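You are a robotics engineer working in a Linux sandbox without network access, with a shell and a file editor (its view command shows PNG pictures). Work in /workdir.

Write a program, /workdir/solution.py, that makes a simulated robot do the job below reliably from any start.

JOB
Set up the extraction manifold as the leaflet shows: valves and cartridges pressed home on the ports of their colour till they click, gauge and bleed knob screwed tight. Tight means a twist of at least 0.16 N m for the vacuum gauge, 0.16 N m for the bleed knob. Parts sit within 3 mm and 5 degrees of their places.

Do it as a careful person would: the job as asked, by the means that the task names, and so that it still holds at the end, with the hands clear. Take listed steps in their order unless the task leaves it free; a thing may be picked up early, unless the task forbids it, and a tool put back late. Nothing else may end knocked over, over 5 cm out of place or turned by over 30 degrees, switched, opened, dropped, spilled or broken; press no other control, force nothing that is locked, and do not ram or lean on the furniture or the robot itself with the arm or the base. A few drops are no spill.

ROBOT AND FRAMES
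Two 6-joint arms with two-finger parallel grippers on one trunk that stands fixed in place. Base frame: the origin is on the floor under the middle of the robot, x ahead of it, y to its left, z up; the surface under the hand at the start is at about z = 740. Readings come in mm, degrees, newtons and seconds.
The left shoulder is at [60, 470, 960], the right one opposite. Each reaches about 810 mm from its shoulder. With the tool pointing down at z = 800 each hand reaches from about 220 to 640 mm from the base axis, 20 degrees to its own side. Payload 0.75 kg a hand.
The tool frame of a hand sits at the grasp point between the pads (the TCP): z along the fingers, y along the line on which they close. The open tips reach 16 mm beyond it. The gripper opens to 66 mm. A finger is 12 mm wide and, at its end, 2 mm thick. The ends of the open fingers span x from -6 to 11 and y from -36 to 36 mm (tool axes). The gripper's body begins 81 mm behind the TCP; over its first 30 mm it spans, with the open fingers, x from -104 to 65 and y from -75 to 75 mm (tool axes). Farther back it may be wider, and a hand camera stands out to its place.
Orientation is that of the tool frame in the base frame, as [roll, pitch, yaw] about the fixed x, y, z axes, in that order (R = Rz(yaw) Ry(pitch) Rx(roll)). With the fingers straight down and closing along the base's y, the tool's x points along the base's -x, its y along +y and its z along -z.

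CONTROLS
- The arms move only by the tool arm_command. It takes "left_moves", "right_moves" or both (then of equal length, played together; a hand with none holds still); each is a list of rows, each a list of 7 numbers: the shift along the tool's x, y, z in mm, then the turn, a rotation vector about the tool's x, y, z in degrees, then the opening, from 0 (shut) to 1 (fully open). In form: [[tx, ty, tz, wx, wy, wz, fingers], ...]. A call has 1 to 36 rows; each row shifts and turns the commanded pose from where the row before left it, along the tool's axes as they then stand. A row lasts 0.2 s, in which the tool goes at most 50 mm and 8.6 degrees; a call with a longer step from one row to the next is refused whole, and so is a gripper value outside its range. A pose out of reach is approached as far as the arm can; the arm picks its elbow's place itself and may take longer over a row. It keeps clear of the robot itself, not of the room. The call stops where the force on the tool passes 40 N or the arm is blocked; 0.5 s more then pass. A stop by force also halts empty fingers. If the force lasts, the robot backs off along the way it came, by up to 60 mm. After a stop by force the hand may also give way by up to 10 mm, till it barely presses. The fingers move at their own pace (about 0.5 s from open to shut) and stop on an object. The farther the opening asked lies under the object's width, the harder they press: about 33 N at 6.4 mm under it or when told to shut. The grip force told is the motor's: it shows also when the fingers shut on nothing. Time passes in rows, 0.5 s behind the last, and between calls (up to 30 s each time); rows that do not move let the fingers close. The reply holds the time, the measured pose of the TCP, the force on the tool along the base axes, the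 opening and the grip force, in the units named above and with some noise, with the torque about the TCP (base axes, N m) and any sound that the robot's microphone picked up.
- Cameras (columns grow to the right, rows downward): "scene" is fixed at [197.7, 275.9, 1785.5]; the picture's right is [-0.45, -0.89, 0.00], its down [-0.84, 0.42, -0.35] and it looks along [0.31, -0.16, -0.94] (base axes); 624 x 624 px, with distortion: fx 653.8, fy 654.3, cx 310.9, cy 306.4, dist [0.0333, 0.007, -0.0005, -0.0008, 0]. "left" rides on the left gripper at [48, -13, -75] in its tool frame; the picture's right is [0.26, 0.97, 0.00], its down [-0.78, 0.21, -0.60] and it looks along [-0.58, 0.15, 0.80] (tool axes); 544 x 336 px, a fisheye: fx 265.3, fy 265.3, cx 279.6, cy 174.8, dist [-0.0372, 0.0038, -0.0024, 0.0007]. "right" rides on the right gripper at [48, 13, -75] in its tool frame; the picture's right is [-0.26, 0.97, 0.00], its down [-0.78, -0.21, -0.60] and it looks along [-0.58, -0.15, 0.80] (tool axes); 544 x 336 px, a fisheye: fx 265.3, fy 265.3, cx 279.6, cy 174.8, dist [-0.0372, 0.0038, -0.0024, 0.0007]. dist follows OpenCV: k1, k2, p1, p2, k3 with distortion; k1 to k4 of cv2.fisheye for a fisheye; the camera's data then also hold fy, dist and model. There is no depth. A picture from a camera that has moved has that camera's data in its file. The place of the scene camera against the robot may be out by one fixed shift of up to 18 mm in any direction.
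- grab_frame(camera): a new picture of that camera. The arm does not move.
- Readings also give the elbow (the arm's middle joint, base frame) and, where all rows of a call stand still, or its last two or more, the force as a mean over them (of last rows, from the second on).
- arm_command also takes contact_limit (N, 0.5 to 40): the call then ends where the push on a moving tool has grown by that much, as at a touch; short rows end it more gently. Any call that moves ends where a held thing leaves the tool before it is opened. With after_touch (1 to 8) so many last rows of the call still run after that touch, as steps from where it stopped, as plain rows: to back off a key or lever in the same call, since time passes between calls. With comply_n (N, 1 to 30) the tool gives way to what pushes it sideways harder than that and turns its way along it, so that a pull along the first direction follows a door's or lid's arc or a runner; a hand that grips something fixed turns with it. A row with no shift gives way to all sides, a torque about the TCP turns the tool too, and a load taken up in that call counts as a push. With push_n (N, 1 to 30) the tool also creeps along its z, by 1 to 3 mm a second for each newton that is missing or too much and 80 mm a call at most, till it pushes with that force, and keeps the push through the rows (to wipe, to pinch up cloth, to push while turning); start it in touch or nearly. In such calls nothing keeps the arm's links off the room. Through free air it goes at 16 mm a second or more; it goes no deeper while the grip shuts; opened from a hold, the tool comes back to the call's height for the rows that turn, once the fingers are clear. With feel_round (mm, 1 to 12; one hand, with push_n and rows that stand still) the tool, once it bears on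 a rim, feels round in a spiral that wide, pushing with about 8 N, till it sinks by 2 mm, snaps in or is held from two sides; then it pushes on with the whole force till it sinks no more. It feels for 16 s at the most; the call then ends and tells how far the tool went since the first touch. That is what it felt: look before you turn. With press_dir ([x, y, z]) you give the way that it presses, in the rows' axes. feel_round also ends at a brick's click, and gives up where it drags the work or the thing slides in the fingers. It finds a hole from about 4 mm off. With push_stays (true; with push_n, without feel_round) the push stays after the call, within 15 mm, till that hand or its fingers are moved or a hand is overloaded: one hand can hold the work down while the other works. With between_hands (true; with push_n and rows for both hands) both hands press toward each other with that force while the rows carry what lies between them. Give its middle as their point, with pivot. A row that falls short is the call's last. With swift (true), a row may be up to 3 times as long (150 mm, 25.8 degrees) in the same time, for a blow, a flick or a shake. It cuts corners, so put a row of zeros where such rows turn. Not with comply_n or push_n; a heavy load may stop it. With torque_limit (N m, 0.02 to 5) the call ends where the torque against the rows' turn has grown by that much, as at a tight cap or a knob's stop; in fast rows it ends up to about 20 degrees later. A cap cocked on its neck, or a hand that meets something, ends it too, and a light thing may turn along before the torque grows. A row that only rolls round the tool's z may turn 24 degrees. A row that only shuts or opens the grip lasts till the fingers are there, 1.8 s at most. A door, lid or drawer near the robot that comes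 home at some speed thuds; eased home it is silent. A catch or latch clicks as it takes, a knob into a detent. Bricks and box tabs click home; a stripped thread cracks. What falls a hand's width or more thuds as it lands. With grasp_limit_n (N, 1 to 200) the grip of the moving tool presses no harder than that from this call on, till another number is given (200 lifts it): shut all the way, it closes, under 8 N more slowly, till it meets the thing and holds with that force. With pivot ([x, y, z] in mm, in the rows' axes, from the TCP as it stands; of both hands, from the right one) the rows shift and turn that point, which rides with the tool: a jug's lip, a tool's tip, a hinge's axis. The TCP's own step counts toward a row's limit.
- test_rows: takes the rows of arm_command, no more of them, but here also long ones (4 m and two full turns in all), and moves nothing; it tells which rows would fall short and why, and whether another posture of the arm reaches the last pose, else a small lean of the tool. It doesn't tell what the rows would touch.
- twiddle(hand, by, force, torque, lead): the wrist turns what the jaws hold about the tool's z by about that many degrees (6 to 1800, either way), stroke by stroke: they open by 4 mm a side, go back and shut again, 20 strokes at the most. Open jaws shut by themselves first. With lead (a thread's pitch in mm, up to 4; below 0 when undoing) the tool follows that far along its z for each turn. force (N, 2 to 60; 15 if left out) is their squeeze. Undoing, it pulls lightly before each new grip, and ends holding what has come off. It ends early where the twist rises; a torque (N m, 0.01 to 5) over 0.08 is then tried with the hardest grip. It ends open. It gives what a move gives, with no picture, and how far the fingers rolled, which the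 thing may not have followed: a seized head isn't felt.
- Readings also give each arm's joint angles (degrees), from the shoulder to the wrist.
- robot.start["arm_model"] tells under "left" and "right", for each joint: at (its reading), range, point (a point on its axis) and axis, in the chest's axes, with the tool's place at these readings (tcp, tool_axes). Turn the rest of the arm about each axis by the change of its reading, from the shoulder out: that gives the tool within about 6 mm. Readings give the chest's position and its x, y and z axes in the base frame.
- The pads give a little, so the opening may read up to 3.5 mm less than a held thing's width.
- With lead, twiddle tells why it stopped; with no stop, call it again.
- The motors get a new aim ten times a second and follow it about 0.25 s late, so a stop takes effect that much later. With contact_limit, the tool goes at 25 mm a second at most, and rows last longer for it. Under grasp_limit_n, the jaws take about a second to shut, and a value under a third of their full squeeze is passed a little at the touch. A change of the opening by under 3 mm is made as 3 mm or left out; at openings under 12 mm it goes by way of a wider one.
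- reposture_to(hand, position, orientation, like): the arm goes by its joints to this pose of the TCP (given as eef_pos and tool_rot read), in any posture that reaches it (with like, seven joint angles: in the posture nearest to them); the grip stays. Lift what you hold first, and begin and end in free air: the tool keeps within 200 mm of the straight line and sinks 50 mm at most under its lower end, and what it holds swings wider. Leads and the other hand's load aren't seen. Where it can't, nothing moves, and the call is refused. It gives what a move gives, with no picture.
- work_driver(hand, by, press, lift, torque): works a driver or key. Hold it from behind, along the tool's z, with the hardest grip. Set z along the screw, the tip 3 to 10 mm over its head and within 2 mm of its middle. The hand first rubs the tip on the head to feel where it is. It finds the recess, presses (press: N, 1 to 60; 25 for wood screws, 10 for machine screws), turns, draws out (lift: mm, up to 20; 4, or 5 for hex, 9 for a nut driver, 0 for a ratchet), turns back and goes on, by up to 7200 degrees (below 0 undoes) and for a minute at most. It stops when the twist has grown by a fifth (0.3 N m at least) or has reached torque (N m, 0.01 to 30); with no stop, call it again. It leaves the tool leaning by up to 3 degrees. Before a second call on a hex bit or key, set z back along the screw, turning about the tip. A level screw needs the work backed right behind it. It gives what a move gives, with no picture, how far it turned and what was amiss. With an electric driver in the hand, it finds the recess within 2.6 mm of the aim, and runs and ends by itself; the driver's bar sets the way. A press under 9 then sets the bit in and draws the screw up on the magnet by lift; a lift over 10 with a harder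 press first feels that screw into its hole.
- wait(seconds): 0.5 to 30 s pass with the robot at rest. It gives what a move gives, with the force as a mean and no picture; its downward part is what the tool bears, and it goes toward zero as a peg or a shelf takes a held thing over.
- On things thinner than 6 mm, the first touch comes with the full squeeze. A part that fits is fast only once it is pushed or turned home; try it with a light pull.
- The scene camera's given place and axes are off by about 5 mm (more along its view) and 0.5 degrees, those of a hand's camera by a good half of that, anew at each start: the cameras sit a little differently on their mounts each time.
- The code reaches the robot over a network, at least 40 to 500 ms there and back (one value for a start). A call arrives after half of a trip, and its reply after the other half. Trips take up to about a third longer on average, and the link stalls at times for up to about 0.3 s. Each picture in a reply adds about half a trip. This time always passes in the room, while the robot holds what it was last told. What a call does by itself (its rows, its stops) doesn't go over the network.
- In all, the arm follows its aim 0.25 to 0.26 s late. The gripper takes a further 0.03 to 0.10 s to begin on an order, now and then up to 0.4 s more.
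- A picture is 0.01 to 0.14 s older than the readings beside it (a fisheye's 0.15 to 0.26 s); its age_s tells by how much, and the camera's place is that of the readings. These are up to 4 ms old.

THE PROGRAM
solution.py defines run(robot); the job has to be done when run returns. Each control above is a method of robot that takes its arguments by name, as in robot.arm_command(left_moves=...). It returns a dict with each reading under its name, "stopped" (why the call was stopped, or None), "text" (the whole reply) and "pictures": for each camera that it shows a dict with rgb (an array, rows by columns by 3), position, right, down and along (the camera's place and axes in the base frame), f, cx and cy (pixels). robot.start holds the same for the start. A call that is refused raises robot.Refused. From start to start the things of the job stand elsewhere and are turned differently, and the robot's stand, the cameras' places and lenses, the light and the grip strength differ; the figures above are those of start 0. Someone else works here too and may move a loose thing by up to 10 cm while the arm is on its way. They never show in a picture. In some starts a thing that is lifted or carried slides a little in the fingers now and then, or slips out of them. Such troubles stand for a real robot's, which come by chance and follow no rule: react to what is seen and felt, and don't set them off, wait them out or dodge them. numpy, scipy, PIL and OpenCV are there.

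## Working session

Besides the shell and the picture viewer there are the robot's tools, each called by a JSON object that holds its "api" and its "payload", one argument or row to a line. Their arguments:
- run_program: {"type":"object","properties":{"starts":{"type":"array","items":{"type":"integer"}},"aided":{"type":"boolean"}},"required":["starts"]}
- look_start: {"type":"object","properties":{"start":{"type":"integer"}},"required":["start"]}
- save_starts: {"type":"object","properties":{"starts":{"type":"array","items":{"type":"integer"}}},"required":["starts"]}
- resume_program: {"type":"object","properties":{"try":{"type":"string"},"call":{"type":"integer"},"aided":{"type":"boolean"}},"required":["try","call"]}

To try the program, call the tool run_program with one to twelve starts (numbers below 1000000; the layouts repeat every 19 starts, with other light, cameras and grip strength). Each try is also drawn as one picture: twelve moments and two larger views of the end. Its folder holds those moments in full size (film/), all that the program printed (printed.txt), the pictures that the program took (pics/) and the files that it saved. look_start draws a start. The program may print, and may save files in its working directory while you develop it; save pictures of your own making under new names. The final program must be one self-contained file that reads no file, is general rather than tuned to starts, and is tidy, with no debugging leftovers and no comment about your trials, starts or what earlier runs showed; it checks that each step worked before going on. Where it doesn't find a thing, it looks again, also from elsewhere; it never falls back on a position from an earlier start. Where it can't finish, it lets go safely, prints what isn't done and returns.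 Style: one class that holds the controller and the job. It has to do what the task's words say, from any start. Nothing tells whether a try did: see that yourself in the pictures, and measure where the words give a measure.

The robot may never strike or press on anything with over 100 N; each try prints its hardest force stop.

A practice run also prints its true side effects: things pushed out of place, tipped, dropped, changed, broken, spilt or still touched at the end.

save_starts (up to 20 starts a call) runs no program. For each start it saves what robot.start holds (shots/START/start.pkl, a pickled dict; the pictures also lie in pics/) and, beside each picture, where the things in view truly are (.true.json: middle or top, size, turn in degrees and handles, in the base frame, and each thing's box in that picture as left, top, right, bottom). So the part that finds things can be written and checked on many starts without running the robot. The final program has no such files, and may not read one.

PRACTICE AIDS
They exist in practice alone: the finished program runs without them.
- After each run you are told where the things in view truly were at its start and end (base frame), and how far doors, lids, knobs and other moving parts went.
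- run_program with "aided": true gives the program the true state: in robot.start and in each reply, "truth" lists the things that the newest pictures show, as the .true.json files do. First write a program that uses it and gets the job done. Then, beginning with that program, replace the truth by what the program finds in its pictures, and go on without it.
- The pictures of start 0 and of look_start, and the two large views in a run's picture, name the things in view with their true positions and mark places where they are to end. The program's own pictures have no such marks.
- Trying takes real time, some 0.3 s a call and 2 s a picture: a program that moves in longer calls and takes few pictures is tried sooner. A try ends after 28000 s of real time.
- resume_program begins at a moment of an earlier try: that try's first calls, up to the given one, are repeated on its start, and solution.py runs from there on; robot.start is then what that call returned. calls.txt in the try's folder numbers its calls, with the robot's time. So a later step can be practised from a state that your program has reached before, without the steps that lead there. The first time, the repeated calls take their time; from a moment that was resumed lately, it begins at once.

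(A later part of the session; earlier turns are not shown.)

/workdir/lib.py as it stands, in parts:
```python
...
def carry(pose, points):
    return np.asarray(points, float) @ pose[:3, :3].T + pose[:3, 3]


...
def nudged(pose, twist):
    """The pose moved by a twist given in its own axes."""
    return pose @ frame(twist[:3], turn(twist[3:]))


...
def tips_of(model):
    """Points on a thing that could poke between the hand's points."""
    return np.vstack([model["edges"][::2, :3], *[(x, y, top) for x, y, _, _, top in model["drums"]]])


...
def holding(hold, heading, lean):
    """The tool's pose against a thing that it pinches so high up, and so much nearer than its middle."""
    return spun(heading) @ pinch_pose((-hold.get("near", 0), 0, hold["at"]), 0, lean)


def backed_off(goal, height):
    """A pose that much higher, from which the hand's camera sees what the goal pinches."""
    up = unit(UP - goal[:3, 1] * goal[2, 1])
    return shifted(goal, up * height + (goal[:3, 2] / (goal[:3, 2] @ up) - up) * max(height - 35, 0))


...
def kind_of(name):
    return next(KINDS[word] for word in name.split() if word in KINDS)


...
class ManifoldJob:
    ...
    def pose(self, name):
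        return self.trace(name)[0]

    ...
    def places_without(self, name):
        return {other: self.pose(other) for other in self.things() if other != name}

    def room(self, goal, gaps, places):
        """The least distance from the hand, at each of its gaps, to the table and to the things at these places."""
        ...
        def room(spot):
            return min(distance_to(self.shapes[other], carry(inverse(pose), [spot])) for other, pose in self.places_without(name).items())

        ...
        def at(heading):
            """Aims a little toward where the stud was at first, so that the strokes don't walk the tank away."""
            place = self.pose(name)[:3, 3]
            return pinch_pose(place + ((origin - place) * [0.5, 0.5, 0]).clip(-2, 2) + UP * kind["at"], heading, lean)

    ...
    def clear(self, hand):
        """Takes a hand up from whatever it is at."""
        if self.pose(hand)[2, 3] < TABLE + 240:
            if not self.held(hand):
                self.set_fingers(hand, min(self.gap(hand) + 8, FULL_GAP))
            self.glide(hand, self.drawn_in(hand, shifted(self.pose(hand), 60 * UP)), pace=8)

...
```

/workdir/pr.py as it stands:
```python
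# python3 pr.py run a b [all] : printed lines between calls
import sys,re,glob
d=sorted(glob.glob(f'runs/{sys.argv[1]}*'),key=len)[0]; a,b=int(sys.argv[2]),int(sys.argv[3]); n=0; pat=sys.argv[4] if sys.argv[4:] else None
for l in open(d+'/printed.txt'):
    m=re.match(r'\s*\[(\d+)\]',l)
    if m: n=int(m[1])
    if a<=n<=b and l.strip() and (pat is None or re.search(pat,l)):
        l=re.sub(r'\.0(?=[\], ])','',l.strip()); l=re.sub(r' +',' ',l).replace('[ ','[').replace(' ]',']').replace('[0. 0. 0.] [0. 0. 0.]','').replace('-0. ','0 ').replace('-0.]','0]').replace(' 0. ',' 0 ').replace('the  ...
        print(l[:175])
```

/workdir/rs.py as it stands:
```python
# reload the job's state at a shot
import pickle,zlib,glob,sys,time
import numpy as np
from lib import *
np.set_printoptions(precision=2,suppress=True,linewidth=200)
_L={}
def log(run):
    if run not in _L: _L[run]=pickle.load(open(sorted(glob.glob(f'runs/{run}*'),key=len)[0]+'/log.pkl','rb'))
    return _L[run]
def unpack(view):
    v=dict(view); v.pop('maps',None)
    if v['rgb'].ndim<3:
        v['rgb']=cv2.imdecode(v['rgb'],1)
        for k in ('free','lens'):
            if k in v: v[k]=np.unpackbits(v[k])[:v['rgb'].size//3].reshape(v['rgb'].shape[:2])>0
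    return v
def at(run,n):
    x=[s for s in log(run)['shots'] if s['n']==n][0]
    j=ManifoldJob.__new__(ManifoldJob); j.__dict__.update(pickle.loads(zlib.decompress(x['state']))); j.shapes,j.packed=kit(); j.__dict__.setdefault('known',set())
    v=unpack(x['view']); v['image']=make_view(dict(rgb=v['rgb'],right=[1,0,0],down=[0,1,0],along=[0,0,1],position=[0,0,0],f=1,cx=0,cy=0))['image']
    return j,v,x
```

{"api": "run_program", "payload": {
  "starts": [251,253],
  "aided": true
}}

```text
start 251: the program ran to its end; ended at 693 s after 196 calls; force stops 0; side effects: none; picture: runs/048_start251/film.png
truly, at the start (base frame, mm): vial rack middle [415.0, 297.0, 781.0], turned -126.0 degrees; amber vial middle [572.0, 456.0, 782.0], turned -90.0 degrees; amber vial middle [572.0, 410.0, 782.0], turned -90.0 degrees; amber vial middle [572.0, 364.0, 782.0], turned -90.0 degrees; amber vial middle [571.0, 318.0, 782.0], turned -90.0 degrees; manifold lid middle [708.0, 345.0, 760.0], turned -95.0 degrees; flow valve middle [448.0, -264.0, 764.0], turned -115.0 degrees; flow valve middle [487.0, -181.0, 764.0], turned -115.0 degrees; flow valve middle [428.0, -306.0, 764.0], turned -115.0 degrees; flow valve middle [467.0, -223.0, 764.0], turned -115.0 degrees; extraction cartridge middle [513.0, -244.0, 786.0], turned -115.0 degrees; extraction cartridge middle [474.0, -327.0, 787.0], turned -115.0 degrees; extraction cartridge middle [532.0, -202.0, 786.0], turned -115.0 degrees; extraction cartridge middle [493.0, -286.0, 787.0], turned -115.0 degrees; vacuum gauge middle [664.0, -216.0, 757.0], turned -114.0 degrees; bleed knob middle [626.0, -304.0, 750.0], turned -65.0 degrees
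truly, at the end (base frame, mm): vial rack middle [415.0, 297.0, 781.0], turned -126.0 degrees; amber vial middle [572.0, 456.0, 782.0], turned -90.0 degrees; amber vial middle [572.0, 410.0, 782.0], turned -90.0 degrees; amber vial middle [572.0, 364.0, 782.0], turned -90.0 degrees; amber vial middle [571.0, 318.0, 782.0], turned -90.0 degrees; manifold lid middle [708.0, 345.0, 760.0], turned -95.0 degrees; flow valve middle [448.0, -264.0, 764.0], turned -115.0 degrees; flow valve middle [487.0, -181.0, 764.0], turned -115.0 degrees; flow valve middle [428.0, -306.0, 765.0], turned -115.0 degrees; flow valve middle [467.0, -223.0, 764.0], turned -115.0 degrees; extraction cartridge middle [498.0, -213.0, 767.0], turned -120.0 degrees; extraction cartridge middle [474.0, -327.0, 787.0], turned -115.0 degrees; extraction cartridge middle [553.0, -132.0, 749.0], turned -136.0 degrees; extraction cartridge middle [493.0, -286.0, 787.0], turned -115.0 degrees; vacuum gauge middle [385.0, -99.0, 757.0], turned 28.0 degrees; bleed knob middle [657.0, -272.0, 750.0], turned -41.0 degrees

start 253: the program ran to its end; ended at 964 s after 248 calls; force stops 1, the hardest at 40 N; side effects: none; picture: runs/048_start253/film.png
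truly, at the start (base frame, mm): vial rack middle [453.0, 358.0, 781.0], turned -55.0 degrees; amber vial middle [592.0, 389.0, 782.0], turned -89.0 degrees; amber vial middle [592.0, 343.0, 782.0], turned -89.0 degrees; amber vial middle [593.0, 297.0, 782.0], turned -89.0 degrees; amber vial middle [593.0, 251.0, 782.0], turned -89.0 degrees; manifold lid middle [706.0, 375.0, 760.0], turned -102.0 degrees; flow valve middle [499.0, -269.0, 764.0], turned -94.0 degrees; flow valve middle [507.0, -178.0, 764.0], turned -94.0 degrees; flow valve middle [496.0, -315.0, 764.0], turned -94.0 degrees; flow valve middle [503.0, -223.0, 764.0], turned -94.0 degrees; extraction cartridge middle [553.0, -227.0, 786.0], turned -94.0 degrees; extraction cartridge middle [546.0, -319.0, 786.0], turned -94.0 degrees; extraction cartridge middle [557.0, -181.0, 786.0], turned -94.0 degrees; extraction cartridge middle [549.0, -273.0, 786.0], turned -94.0 degrees; vacuum gauge middle [629.0, -179.0, 757.0], turned -66.0 degrees; bleed knob middle [642.0, -269.0, 750.0], turned -66.0 degrees
truly, at the end (base frame, mm): vial rack middle [453.0, 358.0, 781.0], turned -55.0 degrees; amber vial middle [592.0, 389.0, 782.0], turned -89.0 degrees; amber vial middle [592.0, 343.0, 782.0], turned -89.0 degrees; amber vial middle [593.0, 297.0, 782.0], turned -89.0 degrees; amber vial middle [593.0, 251.0, 782.0], turned -89.0 degrees; manifold lid middle [706.0, 375.0, 760.0], turned -102.0 degrees; flow valve middle [494.0, -268.0, 764.0], turned -93.0 degrees; flow valve middle [495.0, -176.0, 764.0], turned -90.0 degrees; flow valve middle [493.0, -314.0, 764.0], turned -91.0 degrees; flow valve middle [495.0, -222.0, 764.0], turned -90.0 degrees; extraction cartridge middle [543.0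, -315.0, 786.0], turned -91.0 degrees; extraction cartridge middle [577.0, -218.0, 749.0], turned 1.0 degrees; extraction cartridge middle [544.0, -269.0, 786.0], turned -102.0 degrees; vacuum gauge middle [387.0, -139.0, 757.0], turned 20.0 degrees; bleed knob middle [711.0, -180.0, 753.0], turned -20.0 degrees
```

```bash
cd /workdir; cat > t105.py <<'E'
# first moments at which bystanders move
from rs import *
import rs
for d in sys.argv[1:]:
  for d in sorted(glob.glob(f'runs/{d}*')):
    run=d.split('/')[1]; C=log(run)['calls']; rs._L.clear(); base=None; out=[]; prev=None
    for n,k,kw,r in C:
        T=[t for t in r.get('truth') or [] if t['name'] in('extraction cartridge','flow valve') and t['centre'][1]<-60]
        if base is None:
            if len(T)==8: base=[np.array(t['centre']) for t in T]
            continue
        far=[t for t in T if min(np.linalg.norm(b-t['centre']) for b in base)>4]
        if far and k=='arm_command':
            h='right' if 'right_moves' in kw else 'left'; out.append(f"\n   {n} {h} {r[h+'_eef_pos']} {r[h+'_tool_rot']} {len(far)} moved {far[0]['name'][:4]} {far[0]['centre']}"); base+=[np.array(t['centre']) for t in far]
    print(run,*out[:4])
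E
python3 t105.py 048; for s in 251 253; do python3 pr.py 048_start$s 15 400 "Trouble|FIND|pick|FAIL|RESULT|DROP|Error|stopped"; done
```

```text
048_start251 
   123 right [381.7, -102.9, 821.3] [177.3, -34.5, -87.1] 2 moved extr [498.0, -213.0, 767.0]
048_start253 
   162 right [605.2, -180.5, 826.5] [-177.9, 39.9, 155.8] 1 moved extr [566.0, -186.0, 787.0] 
   164 right [623.5, -189.9, 816.0] [-177.9, 42.5, 156.0] 1 moved extr [575.0, -191.0, 785.0] 
   169 right [623.7, -199.3, 809.5] [-175.3, 42.1, 158.3] 1 moved extr [589.0, -213.0, 761.0] 
   177 right [602.6, -172.1, 785.4] [-178.7, 39.2, 155.3] 1 moved extr [593.0, -209.0, 760.0]
FIND knob 1 1 48 1 1 0
FIND knob 1 1 48 1 1 0
pick knob 15.001090838561487 16 [0 0 100.]
[38] t=78.8 stopped=None ['heard: thud']
DROP knob the knob slipped out of the fingers
FIND knob 1 1 48 1 1 0
FIND knob 4 1 48 1 1 0
pick knob 20.00082137730602 24 [0 0 100.]
RESULT knob True calls 26 held [([654, -272, 763], 1)] finds [(0, [([656, -272, 750], 0)])]
pick gauge 24.964552069444586 32 [0 0 100.]
[96] t=297.6 stopped=None ['heard: thud']
DROP gauge the gauge slipped out of the fingers
FIND gauge 1 0.83 85 1 0.83 158
FIND gauge 4 0.73 74 0.78 0.73 180
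pick gauge 90 -126 [0.2 -0.6 -100.]
FIND gauge 1 0.76 71 0.5 0.76 90
FIND gauge 4 0.74 89 0.82 0.74 90
pick gauge 100 -36 [-1.2 -100. 0.8]
FIND gauge 1 0.79 71 1 0.79 0
FIND gauge 4 0.91 81 1 0.91 0
pick gauge 19.985073577842794 28 [0 0 100.]
RESULT gauge True calls 85 held [([383, -101, 774], 0)] finds [(180, [([572, -246, 756], 180)]), (90, [([380, -114, 762], 90)]), (0, [([383, -102, 757], 0)])]
FIND knob 1 1 48 1 1 0
FIND knob 1 1 48 1 1 0
pick knob 29.999085823212074 16 [0 0 100.]
[32] t=80.5 stopped=None ['heard: thud']
DROP knob the knob slipped out of the fingers
FIND knob 1 0.95 20 0.96 0.57 28
FIND knob 4 1 29 1 0.6 90
Trouble: the knob lies out of reach.
FIND knob 1 0.77 34 0.87 0.42 158
FIND knob 4 0.87 27 0.87 0.34 90
FIND knob 1 1 29 1 0.36 90
FIND knob 4 1 29 1 0.6 90
Trouble: the knob lies out of reach.
FIND knob 1 0.75 33 0.91 0.41 135
FIND knob 4 0.97 28 0.97 0.85 90
Trouble: the knob lies out of reach.
FIND knob 1 0.75 33 0.87 0.41 158
FIND knob 4 0.97 28 0.97 0.85 90
Trouble: the knob lies out of reach.
FIND knob 1 0.73 36 0.88 0.45 158
FIND knob 4 1 30 1 0.38 90
FIND knob 1 1 29 1 0.36 90
FIND knob 4 1 22 1 0.44 90
FIND knob 1 0.66 38 0.89 0.46 135
FIND knob 4 1 28 1 0.85 90
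Trouble: the knob lies out of reach.
RESULT knob False calls 90 held [([661, -161, 753], 90)] finds [(90, [([661, -161, 753], 90)]), (90, [([661, -161, 753], 90)]), (90, [([661, -161, 753], 90)]), (90, [([661, -1
pick gauge 74.83899869782934 28 [0 0 100.]
DROP gauge the gauge slipped out of the fingers
FIND gauge 1 0.86 70 1 0.77 70
FIND gauge 4 0.77 68 0.75 0.74 50
pick gauge 90 -12 [-69. 34.5 63.6]
[168] t=656.7 stopped=stopped in row 12 (right hand): the force on the tool passed its limit at 40 N (the readings are from after the stop);  []
Trouble: the hand does not get to the gauge.
pick gauge 90 -12 [-67.5 35.8 64.5]
Trouble: the hand does not get to the gauge.
pick gauge 80 -42 [-67.6 35.8 64.4]
[191] right gauge: FAIL 0.29/18/s0 0.32/20/s0  true [611, -179, 758] yaw -138 tilt 51 z [728, 788] e-t [-2.9 3.5 0.3]
[195] right gauge: FAIL 0.46/26/s0 0.41/20/s0  true [608, -183, 758] yaw -137 tilt 51 z [728, 788] e-t [0.4 7.6 0.4]
[197] right gauge: FAIL 0.37/14/s2 0.58/18/s4  true [589, -192, 773] yaw -137 tilt 50 z [743, 803] e-t [0.5 6.7 0]
FIND gauge 1 0.89 80 1 0.89 0
FIND gauge 4 0.92 82 1 0.92 0
pick gauge 15.002918509979446 28 [0 0 100.]
RESULT gauge True calls 88 held [([386, -143, 773], 0)] finds [(51, [([605, -182, 758], 51)]), (0, [([386, -141, 757], 0)])]
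```

```bash
cd /workdir; cat t91.py; cp lib.py lib_prev.py; cat > t106.py <<'E'
from rs import *
import rs
from t92 import st
# the hand's lowest point through call 123 of 251, and the room of the approach in 253
j,v,x=at('048_start253',max(s['n'] for s in log('048_start253')['shots'] if s['n']<160)); k=kind_of('gauge'); P=j.places_without('gauge')
g=j.pose('gauge')@holding(k,90,-12)
print([(h,round(j.room(backed_off(g,h),(gap,),P),1)) for h,gap in((0,53),(25,53),(45,53),(55,66),(70,66),(85,66),(110,66))])
C=log('048_start251')['calls']
for n,kk,kw,r in C:
    if 120<=n<=124 and kk=='arm_command': print(n,len(kw['right_moves']),r['right_eef_pos'],r['right_tool_rot'])
j,v,x=at('048_start251',max(s['n'] for s in log('048_start251')['shots'] if s['n']<122)); cmd=j.arms['right']['command']
for n,kk,kw,r in C:
    if x['n']<n<=123 and kk=='arm_command':
        for i,row in enumerate(kw['right_moves']):
            cmd=nudged(cmd,np.r_[row[:3],np.radians(row[3:6])])
            if i%4==0: print(n,i,cmd[:3,3].round(),round(j.room(cmd,(44,),j.places_without('gauge'))),carry(cmd@j.nodes['gauge']['local'],tips_of(j.shapes['gauge']))[:,2].min().round())
E
python3 t106.py
```

```text
# lid + rack plans on all layouts, in the state in which they are picked (from surveyed states of runs)
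from rs import *
import re,base64,os
from multiprocessing import Pool
def state(L):
    for d in sorted(glob.glob('runs/0[34]*_start*'),reverse=True):
        if int(d.split('start')[1])%19!=L or not os.path.exists(d+'/printed.txt'): continue
        m=re.search(r'MARK surveyed call (\d+)',open(d+'/printed.txt').read())
        if m and os.path.exists(f'{d}/state_{m[1]}.txt'):
            j=ManifoldJob.__new__(ManifoldJob); j.__dict__.update(pickle.loads(zlib.decompress(base64.b64decode(open(f'{d}/state_{m[1]}.txt').read())))); j.shapes,j.packed=kit(); j.barred={}
            return j,d
    return None,None
def f(s):
    j,d=state(s); out=[str(d)]
    if not j: return s,out
    for name,base,mouth,depth in (('rack','tank',(0,0,RIM),RIM-FLOOR),):
        try: h=j.plan('left',name,j.pose(base)@frame(mouth),depth); out.append(f"{name} at {h['at']} lean {h['lean']} ease {h['ease']:.1f} sc {h['score']:.1f}")
        except Trouble as t: out.append(str(t))
    j.add('rack','tank',frame(FLOOR*UP),doubt(1,1))
    for k,x in enumerate(sorted(PORTS.values(),reverse=True)):
        n=f'vial {k+1}'; seat=np.array([x,0,HOLE_FLOOR]); depth=RACK_TOP-1.5-HOLE_FLOOR
        try: h=j.plan('left',n,j.pose('rack')@frame(seat+depth*UP),depth); out.append(f"v{k+1} {h['ease']:.0f}/{h['score']:.0f}")
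        except Trouble as t: out.append(str(t))
        j.add(n,'rack',frame(seat),doubt(1,1))
    try: h=j.plan('left','lid',j.pose('tank')@frame(RIM*UP),LID_LIP); out.append(f"lid {np.linalg.norm((j.pose('lid')[:3,3]-j.arms['left']['chain']['shoulder'])):.0f} at {h['at']} lean {h['lean']} ease {h['ease']:.1f} sc {h['score']:.1f}")
    except Trouble as t: out.append(str(t))
    return s,out
if __name__=='__main__':
    with Pool(2) as p:
        for s,o in p.imap(f,range(19)): print(s,' | '.join(o),flush=True)
[(0, np.float64(0.0)), (25, np.float64(2.8)), (45, np.float64(1.5)), (55, np.float64(7.3)), (70, np.float64(8.6)), (85, np.float64(15.7)), (110, np.float64(41.6))]
121 8 [574.1, -254.6, 778.1] [-177.9, 54.1, -86.8]
123 32 [381.7, -102.9, 821.3] [177.3, -34.5, -87.1]
124 19 [379.3, -112.7, 765.0] [177.0, -34.9, -87.1]
121 0 [ 582. -253.  785.] 23 765.0
121 4 [ 582. -253.  805.] 25 785.0
123 0 [ 580. -254.  802.] 23 782.0
123 4 [ 580. -254.  892.] 60 871.0
123 8 [ 554. -230.  864.] 25 841.0
123 12 [ 508. -196.  834.] -5 805.0
123 16 [ 449. -169.  811.] 14 778.0
123 20 [ 397. -145.  834.] 71 802.0
123 24 [ 367. -128.  860.] 81 831.0
123 28 [ 382. -101.  823.] 39 794.0
```

```bash
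cd /workdir && wc -l p_*.py && cat p_hand.py p_move.py
```

```text
   90 p_cam.py
  256 p_core.py
  222 p_fit.py
  149 p_geom.py
   98 p_hand.py
  549 p_job.py
  216 p_move.py
    4 p_run.py
  197 p_things.py
 1781 total


# ---------------------------------------------------------------- the gripper (tool frame; y counts outward from a pad)

FULL_GAP = 66.0
PINCH = np.array([3.5, 0.0, 11.0])
FINGER = [[(0.5, 0, 17), (8.7, 0, 17), (0.5, 2.7, 17), (8.2, 2.7, 17), (-20.2, 5.1, -36), (20, 4.5, -30),
           (15, 16, -15), (-14, 19, -25), (18, 20, -30)],
          [(-20.2, 5.1, -36), (20, 4.5, -30), (18, 20, -30), (-14, 19, -25), (-33, 8, -56), (30, 6, -46),
           (30, 24, -47), (-33, 26, -56), (32, 7, -55), (32, 25, -56), (26, 5, -39), (26, 22, -41)],
          [(x, y, z) for x in (-21, 21) for y in (6, 32) for z in (-56, -81)]]
BODY = [(-30, 30, -75, 75, -125, -81), (-104, -30, -26, 26, -135, -81), (35, 68, -30, 30, -100, -66),
        (-38, 38, -38, 38, -215, -125)]
HOUSING = {"boxes": BODY, "drums": [], "glass": []}


def finger_points(points, side, gap):
    return (np.array(points, float) + [0, gap / 2, 0]) * [1, side, 1]


def finger_outline(gap):
    edges = []
    for side in (1, -1):
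        a, b, c, d, e, f = finger_points([(8.69, 0.1, 17), (0.49, 0.1, 17), (-2.53, 0.33, 14), (-20.16, 5.1, -36),
                                          (8.64, 2.64, 15), (14.49, 15.13, -14)], side, gap)
        inner, front = np.array([0, -side, 0.1]), np.array([1, 0, -1.0])
        edges += [stroke(a, b, [0, -side, 1], inner, inner, DARK, 1.5),
                  stroke(c, d, [-1, -side, 0], inner, inner, DARK, 2.5),
                  stroke(e, f, [1, side, 1], front, front, DARK, 2.0)]
    return shape(edges)


def blank_out(view, points, margin=2):
    """Takes the convex hull of points (camera frame) out of the view's usable area."""
    mask = np.zeros(view["free"].shape, np.uint8)
    hull = cv2.convexHull(np.rint(project(view, points).clip(-2000, 2000)).astype(np.int32))
    cv2.fillConvexPoly(mask, hull, 1)
    cv2.polylines(mask, [hull], True, 1, 2 * margin + 1)
    view["free"] = view["free"] & (mask == 0)


def hull_points(corners, pitch):
    """Points along all lines between the corners."""
    corners = np.array(corners, float)
    lines = [np.linspace(a, b, 2 + int(np.linalg.norm(b - a) / pitch)) for a, b in itertools.combinations(corners, 2)]
    points = np.vstack(lines)
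    return points[np.unique(np.rint(points / pitch), axis=0, return_index=True)[1]]


def box_corners(box):
    return list(itertools.product(box[0:2], box[2:4], box[4:6]))


FINGER_CLOUD = np.vstack([np.vstack([piece, hull_points(piece, pitch)]) for piece, pitch in zip(FINGER, (5, 10, 14))])
BODY_CLOUD = np.vstack([np.vstack([box_corners(box), hull_points(box_corners(box), 22)]) for box in BODY])


@functools.cache
def hand_points(gaps):
    return np.vstack([finger_points(FINGER_CLOUD, side, gap) for side in (1, -1) for gap in gaps] + [BODY_CLOUD])


def distance_to(model, points):
    """The least distance from points (in the model's frame) to its solids; below zero inside."""
    beyond = [np.abs(points - np.reshape(box, (3, 2)).mean(1)) - np.diff(np.reshape(box, (3, 2)))[:, 0] / 2
              for box in model["boxes"] + model["glass"]]
    beyond += [np.stack([np.hypot(points[:, 0] - x, points[:, 1] - y) - radius,
                         np.abs(points[:, 2] - (z0 + z1) / 2) - (z1 - z0) / 2], 1) for x, y, radius, z0, z1 in model["drums"]]
    return min((np.linalg.norm(out.clip(0), axis=1) + np.minimum(out.max(1), 0)).min() for out in beyond)


def solid_corners(model):
    return ([box_corners(box) for box in model["boxes"] + model["glass"]]
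            + [np.vstack([circle(x, y, z, radius, DARK)[:, :3] for z in heights]) for x, y, radius, *heights in model["drums"]])


def tips_of(model):
    """Points on a thing that could poke between the hand's points."""
    return np.vstack([model["edges"][::2, :3], *[(x, y, top) for x, y, _, _, top in model["drums"]]])


def height_of(model):
    return max(solid[-1] for solid in model["boxes"] + model["drums"] + model["glass"])


def pinch_pose(point, heading, lean):
    return tool_pose(point, heading, lean) @ frame(-PINCH)


def holding(hold, heading, lean):
    """The tool's pose against a thing that it pinches so high up, and so much nearer than its middle."""
    return spun(heading) @ pinch_pose((-hold.get("near", 0), 0, hold["at"]), 0, lean)


def backed_off(goal, height):
    """A pose that much higher, from which the hand's camera sees what the goal pinches."""
    up = unit(UP - goal[:3, 1] * goal[2, 1])
    return shifted(goal, up * height + (goal[:3, 2] / (goal[:3, 2] @ up) - up) * max(height - 35, 0))

    # ------------------------------------------------------------ moving (poses are true ones, as far as they are known)

    def joints_for(self, hand, goal, near=None):
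        """The joint readings at which the tool is at the goal."""
        arm = self.arms[hand]
        local = inverse(self.pose(hand + " base")) @ goal @ inverse(self.nodes[hand]["local"])
        return backward(arm["chain"], local, (arm["joints"] if near is None else near) + arm["offsets"]) - arm["offsets"]

    def outreach(self, hand, goal):
        """The way from the shoulder to where the wrist would be."""
        chain = self.arms[hand]["chain"]
        return carry(goal, chain["wrist"]) - carry(self.nodes[hand + " base"]["local"], chain["shoulder"])

    def stretch(self, hand, goal):
        return np.linalg.norm(self.outreach(hand, goal))

    def slopes(self, hand, goal):
        """How steeply the upper arm and the forearm would rise."""
        out, links = self.outreach(hand, goal), np.array(self.arms[hand]["chain"]["links"])
        far = np.linalg.norm(out)
        return np.arcsin(out[2] / far) + [1, -1] * np.arccos(np.minimum((far ** 2 + links ** 2 - links[::-1] ** 2) / (2 * far * links), 1))

    def bend(self, hand, goal):
        """How many degrees the tool would be off the forearm's line, or off the side where the wrist flips."""
        slope, ahead = self.slopes(hand, goal)[1], unit(self.outreach(hand, goal) * [1, 1, 0])
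        under = goal[:3, 2] @ (np.sin(slope) * ahead - np.cos(slope) * UP)
        aside = abs(goal[:3, 2] @ np.cross(UP, ahead))
        return np.degrees(np.arcsin(min(np.hypot(under, aside) if under > 0 else max(aside + 0.3 * under, 0), 1)))

    def bearing(self, hand, goal):
        """The heading from the shoulder to the tool, and by how much the tool's own heading differs from it."""
        way = goal[:3, 3] - self.arms[hand]["chain"]["shoulder"]
        ahead = np.degrees(np.arctan2(way[1], way[0]))
        return ahead, wrap(heading_of(goal) - ahead)

    def drawn_in(self, hand, goal, reach=REACH):
        """The goal, moved level toward the shoulder as far as needed to reach it."""
        out = self.outreach(hand, goal)
        spare = np.sqrt(max(reach ** 2 - out[2] ** 2, 0)) - np.linalg.norm(out[:2])
        return shifted(goal, min(spare, 0) * np.append(unit(out[:2]), 0))

    def slack(self, hand, joints, push=0.0):
        """How far each joint sags from its aim while the tool pushes down so hard, and how far friction makes it trail."""
        chain = self.arms[hand]["chain"]
        pose, rates = forward(chain, joints)
        wrist, body, tip = (-(lever(pose, pose @ frame(point)) @ rates)[2] for point in (chain["wrist"], (0, 0, -100), PINCH))
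        load = 0.00981 * (0.7 * wrist + 0.9 * body)
        load[1] += 0.00981 * (wrist[1] - wrist[2])
        weight = kind_of(self.held(hand))["weight"] if self.held(hand) else 0.0
        return (np.radians(load * [0, 0.12, 0.05, 0, 0, 0] + 0.001 * GIVE * (weight - push) * tip),
                np.radians([0.17, 0.57 + 0.05 * abs(load[1]), 0.9 - 0.11 * abs(load[2]), 0.1, 0.2, 0.2]))

    def aim(self, hand):
        """Where the motors are told to be; a stop leaves them an offset that bears the arm's weight."""
        arm = self.arms[hand]
        return backward(arm["chain"], arm["command"], arm["joints"]) + arm["bias"]

    def send(self, hand, steps, **options):
        """Plays a row for each step: an aim for the joints, a new opening in mm, or None to hold still."""
        arm, rows = self.arms[hand], []
        for step in steps:
            if np.isscalar(step):
                arm["opening"] = float(np.clip(step / FULL_GAP, 0, 1))
            start = arm["command"]
            goal = forward(arm["chain"], step - arm["bias"])[0] if np.ndim(step) else start
            twist = gap_between(start, goal)
            count = int(max(np.linalg.norm(twist[:3]) / 48, np.linalg.norm(twist[3:]) / np.radians(8.5))) + 1
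            for share in np.arange(1, count + 1) / count:
                part = inverse(arm["command"]) @ blend(start, goal, share)
                row = np.round(np.r_[part[:3, 3], np.degrees(turn_of(part))], 4)
                rows.append([*row.tolist(), arm["opening"]])
                arm["command"] = nudged(arm["command"], np.r_[row[:3], np.radians(row[3:])])
        for first in range(0, len(rows), 36):
            self.take_in(self.robot.arm_command(**{hand + "_moves": rows[first:first + 36]}, **options))
            stopped = self.now["stopped"] or ("out of reach" if "out of reach" in self.now["text"] else None)
            if stopped:
                arm["command"], arm["bias"] = self.read_pose(hand), -self.slack(hand, arm["joints"])[0]
            name = self.held(hand)
            if name and self.gap(hand) < kind_of(name)["width"] - 7:
                self.lose(name)
                raise Trouble(f"the {name} slipped out of the fingers")
            if stopped:
                return stopped
        return None

    def follow(self, hand, steps, relax=True, **options):
        """Like send, but through poses, with sag and friction made up for. Learns from what the end misses by."""
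        arm = self.arms[hand]
        joints, aims, resting = arm["joints"], [], True
        for step in steps:
            if not np.ndim(step):
                aims.append(step)
                resting = True
                continue
            before, joints = joints, self.joints_for(hand, step, joints)
            sag, drag = self.slack(hand, joints)
            push = drag * np.clip((joints - before) / np.radians(0.04), -1, 1)
            if resting and len(steps) > 1:
                aims.append(before - sag + push)
            aims.append(joints - sag + push)
            resting = False
        stopped = self.send(hand, aims + [None, None, joints - sag][:3 if relax else 1], **options)
        if not stopped:
            believed = backward(arm["chain"], arm["command"], arm["joints"])
            arm["command"] = forward(arm["chain"], believed + 0.4 * np.clip(arm["joints"] - joints, -0.02, 0.02))[0]
        return stopped

    def glide(self, hand, *goals, pace=30.0, opening=None, **options):
        """Takes the wrist along straight lines to the goals, easing in and out."""
        wrist, poses = frame(self.arms[hand]["chain"]["wrist"]), []
        for start, goal in zip([self.pose(hand), *goals], goals):
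            twist = gap_between(start, goal)
            count = int(1.4 * max(np.linalg.norm(twist[:3]), 280 * np.linalg.norm(twist[3:])) / pace) + 1
            shares = (1 - np.cos(np.pi * np.arange(1, count + 1) / count)) / 2
            shares = 0.75 * shares + 0.25 * np.arange(1, count + 1) / count
            poses += [blend(start @ wrist, goal @ wrist, share) @ inverse(wrist) for share in shares]
        return self.follow(hand, poses if opening is None else [opening, *poses], **options)

    def settle(self, hand, goal, point=PINCH, within=0.5, tries=6):
        """Corrects the tool until a point on it is where the goal has it. Gives what it still misses by."""
        for attempt in range(tries + 1):
            miss = carry(goal, point) - carry(self.pose(hand), point)
            if attempt == tries or np.linalg.norm(miss * [1, 1, 0.4]) < within or self.glide(hand, goal, pace=8):
                break
        return miss

    def swung(self, hand, aim, point, by):
        """The aim with a point on the tool swung sideways round the wrist, whose joints have little friction."""
        chain = self.arms[hand]["chain"]
        pose = forward(chain, aim)[0]
        wrist = carry(pose, chain["wrist"])
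        out = carry(pose, point) - wrist
        swing = np.cross(out, by - UP * (by @ out) / out[2]) / (out @ out)
        return backward(chain, twisted(pose, np.r_[0, 0, 0, swing], wrist), aim)

    def creep(self, hand, point, by):
        """Moves a point on the tool a few mm by shoulder and wrist alone; the elbow's friction would spoil it."""
        arm, aim = self.arms[hand], self.aim(hand)
        if by[2]:
            pose, rates = forward(arm["chain"], arm["joints"])
            way = (lever(pose, pose @ frame(point)) @ rates)[:3, 1]
            sag, drag = self.slack(hand, arm["joints"])
            aim[1] = arm["joints"][1] + by[2] / way[2] - sag[1] + drag[1] * np.sign(by[2] / way[2])
            by = by - way * by[2] / way[2]
        aim = self.swung(hand, aim, point, by)
        roll = np.radians([0, 0, 0, 0, 0, 2])  # small steps are only followed while some joint is on the move
        return self.send(hand, [aim + roll, aim - roll, aim])

    def trim(self, hand, goal, point=PINCH, within=0.5, tries=6):
        """Nudges the tool sideways until a point on it is over where the goal has it."""
        for attempt in range(tries + 1):
            miss = (carry(goal, point) - carry(self.pose(hand), point)) * [1, 1, 0]
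            if attempt == tries or np.linalg.norm(miss) < within:
                return np.linalg.norm(miss)
            self.creep(hand, point, 0.8 * miss)

    def press(self, hand, goal, push, aside=np.zeros(3)):
        """Leans down on what keeps the tool from the goal, with all joints loaded so that the push is straight."""
        joints = self.joints_for(hand, goal)
        sag, drag = self.slack(hand, joints, push)
        aim = joints - sag + drag * np.clip((self.slack(hand, joints)[0] - sag) / np.radians(0.1), -1, 1)
        return self.send(hand, [*np.linspace(self.aim(hand), self.swung(hand, aim, PINCH, aside), 5)[1:], None])

    def rise(self, hand, height):
        """Lifts the tool. A heavy load is first slid in to where the shoulder is strong enough for it.

        A stretched arm moves its shoulder and then its elbow: together, their friction reads as a blow."""
        for _ in range(3):
            if self.is_laden(hand) and self.stretch(hand, self.pose(hand)) > STRONG_REACH + 8:
                self.glide(hand, self.drawn_in(hand, shifted(self.pose(hand), 2 * UP), STRONG_REACH), pace=5)
        start, arm = self.pose(hand), self.arms[hand]
        if self.stretch(hand, start) < EASY_REACH + 12:
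            return self.glide(hand, shifted(start, UP * height), pace=8)
        joints, aims = arm["joints"], []
        for shoulder, elbow in ((-6.0 - height / 11, -0.2), (0.2, 11.0)):
            change = np.radians([0, shoulder, elbow, 0, -shoulder - elbow, 0])
            for share in np.linspace(0, 1, 10):
                sag, drag = self.slack(hand, joints + share * change)
                aims.append(joints + share * change - sag + 0.7 * drag * np.sign(change))
            joints = joints + change
        return self.send(hand, aims + [None, joints - sag])

    def set_fingers(self, hand, opening, **options):
        self.send(hand, [opening], **options)

    def route(self, hand, goal):
        """The poses through which the hand, and what it holds, goes over everything on the table."""
        start, held = self.pose(hand), self.held(hand)
        top = max([TABLE + RIM] + [self.pose(name)[2, 3] + height_of(self.shapes[name]) for name in self.things() if name != held])
        level = top + 30 + (start[2, 3] - self.pose(held)[2, 3] if held else 20)
        ends = [shifted(pose, UP * max(level - pose[2, 3], 0)) for pose in (start, goal)]
        reach = STRONG_REACH if self.is_laden(hand) else EASY_REACH
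        ways = [self.drawn_in(hand, end, reach) for end, pose in zip(ends, (start, goal)) if pose[2, 3] < level - 5]
        if np.linalg.norm((goal - start)[:2, 3]) < 50:
            ways = []
        headings = [sum(self.bearing(hand, end)) for end in ends]
        if np.ptp(headings) > 160 or min(self.bend(hand, blend(*ends, share)) for share in np.linspace(0.1, 0.9, 9)) < 10:
            middle = tool_pose(blend(*ends, 0.5)[:3, 3], np.mean(headings), 0)
            ways = [self.drawn_in(hand, pose) for pose in (ends[0], middle, ends[1])]
        return [*ways, self.drawn_in(hand, goal)]

    def travel(self, hand, goal, **options):
        """Goes to a pose in free air; more slowly with a heavy load, or after a stop."""
        for pace in (12, 8, 6) if self.is_laden(hand) else (30, 12, 6):
            if not self.glide(hand, *self.route(hand, goal), pace=pace, **options):
                return
        raise Trouble(f"the {hand} arm was stopped on its way")

    def park(self, hand):
        shoulder = self.arms[hand]["chain"]["shoulder"]
        heading = SIDE[hand] * 70
        goal = upright(shoulder, heading) @ tool_pose((200, 0, 70), 0, 0)
        if np.linalg.norm((goal - self.pose(hand))[:3, 3]) > 40:
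            self.travel(hand, tool_pose(shoulder + [230, 0, 70], 0, 0))
            self.glide(hand, goal, pace=45)
```

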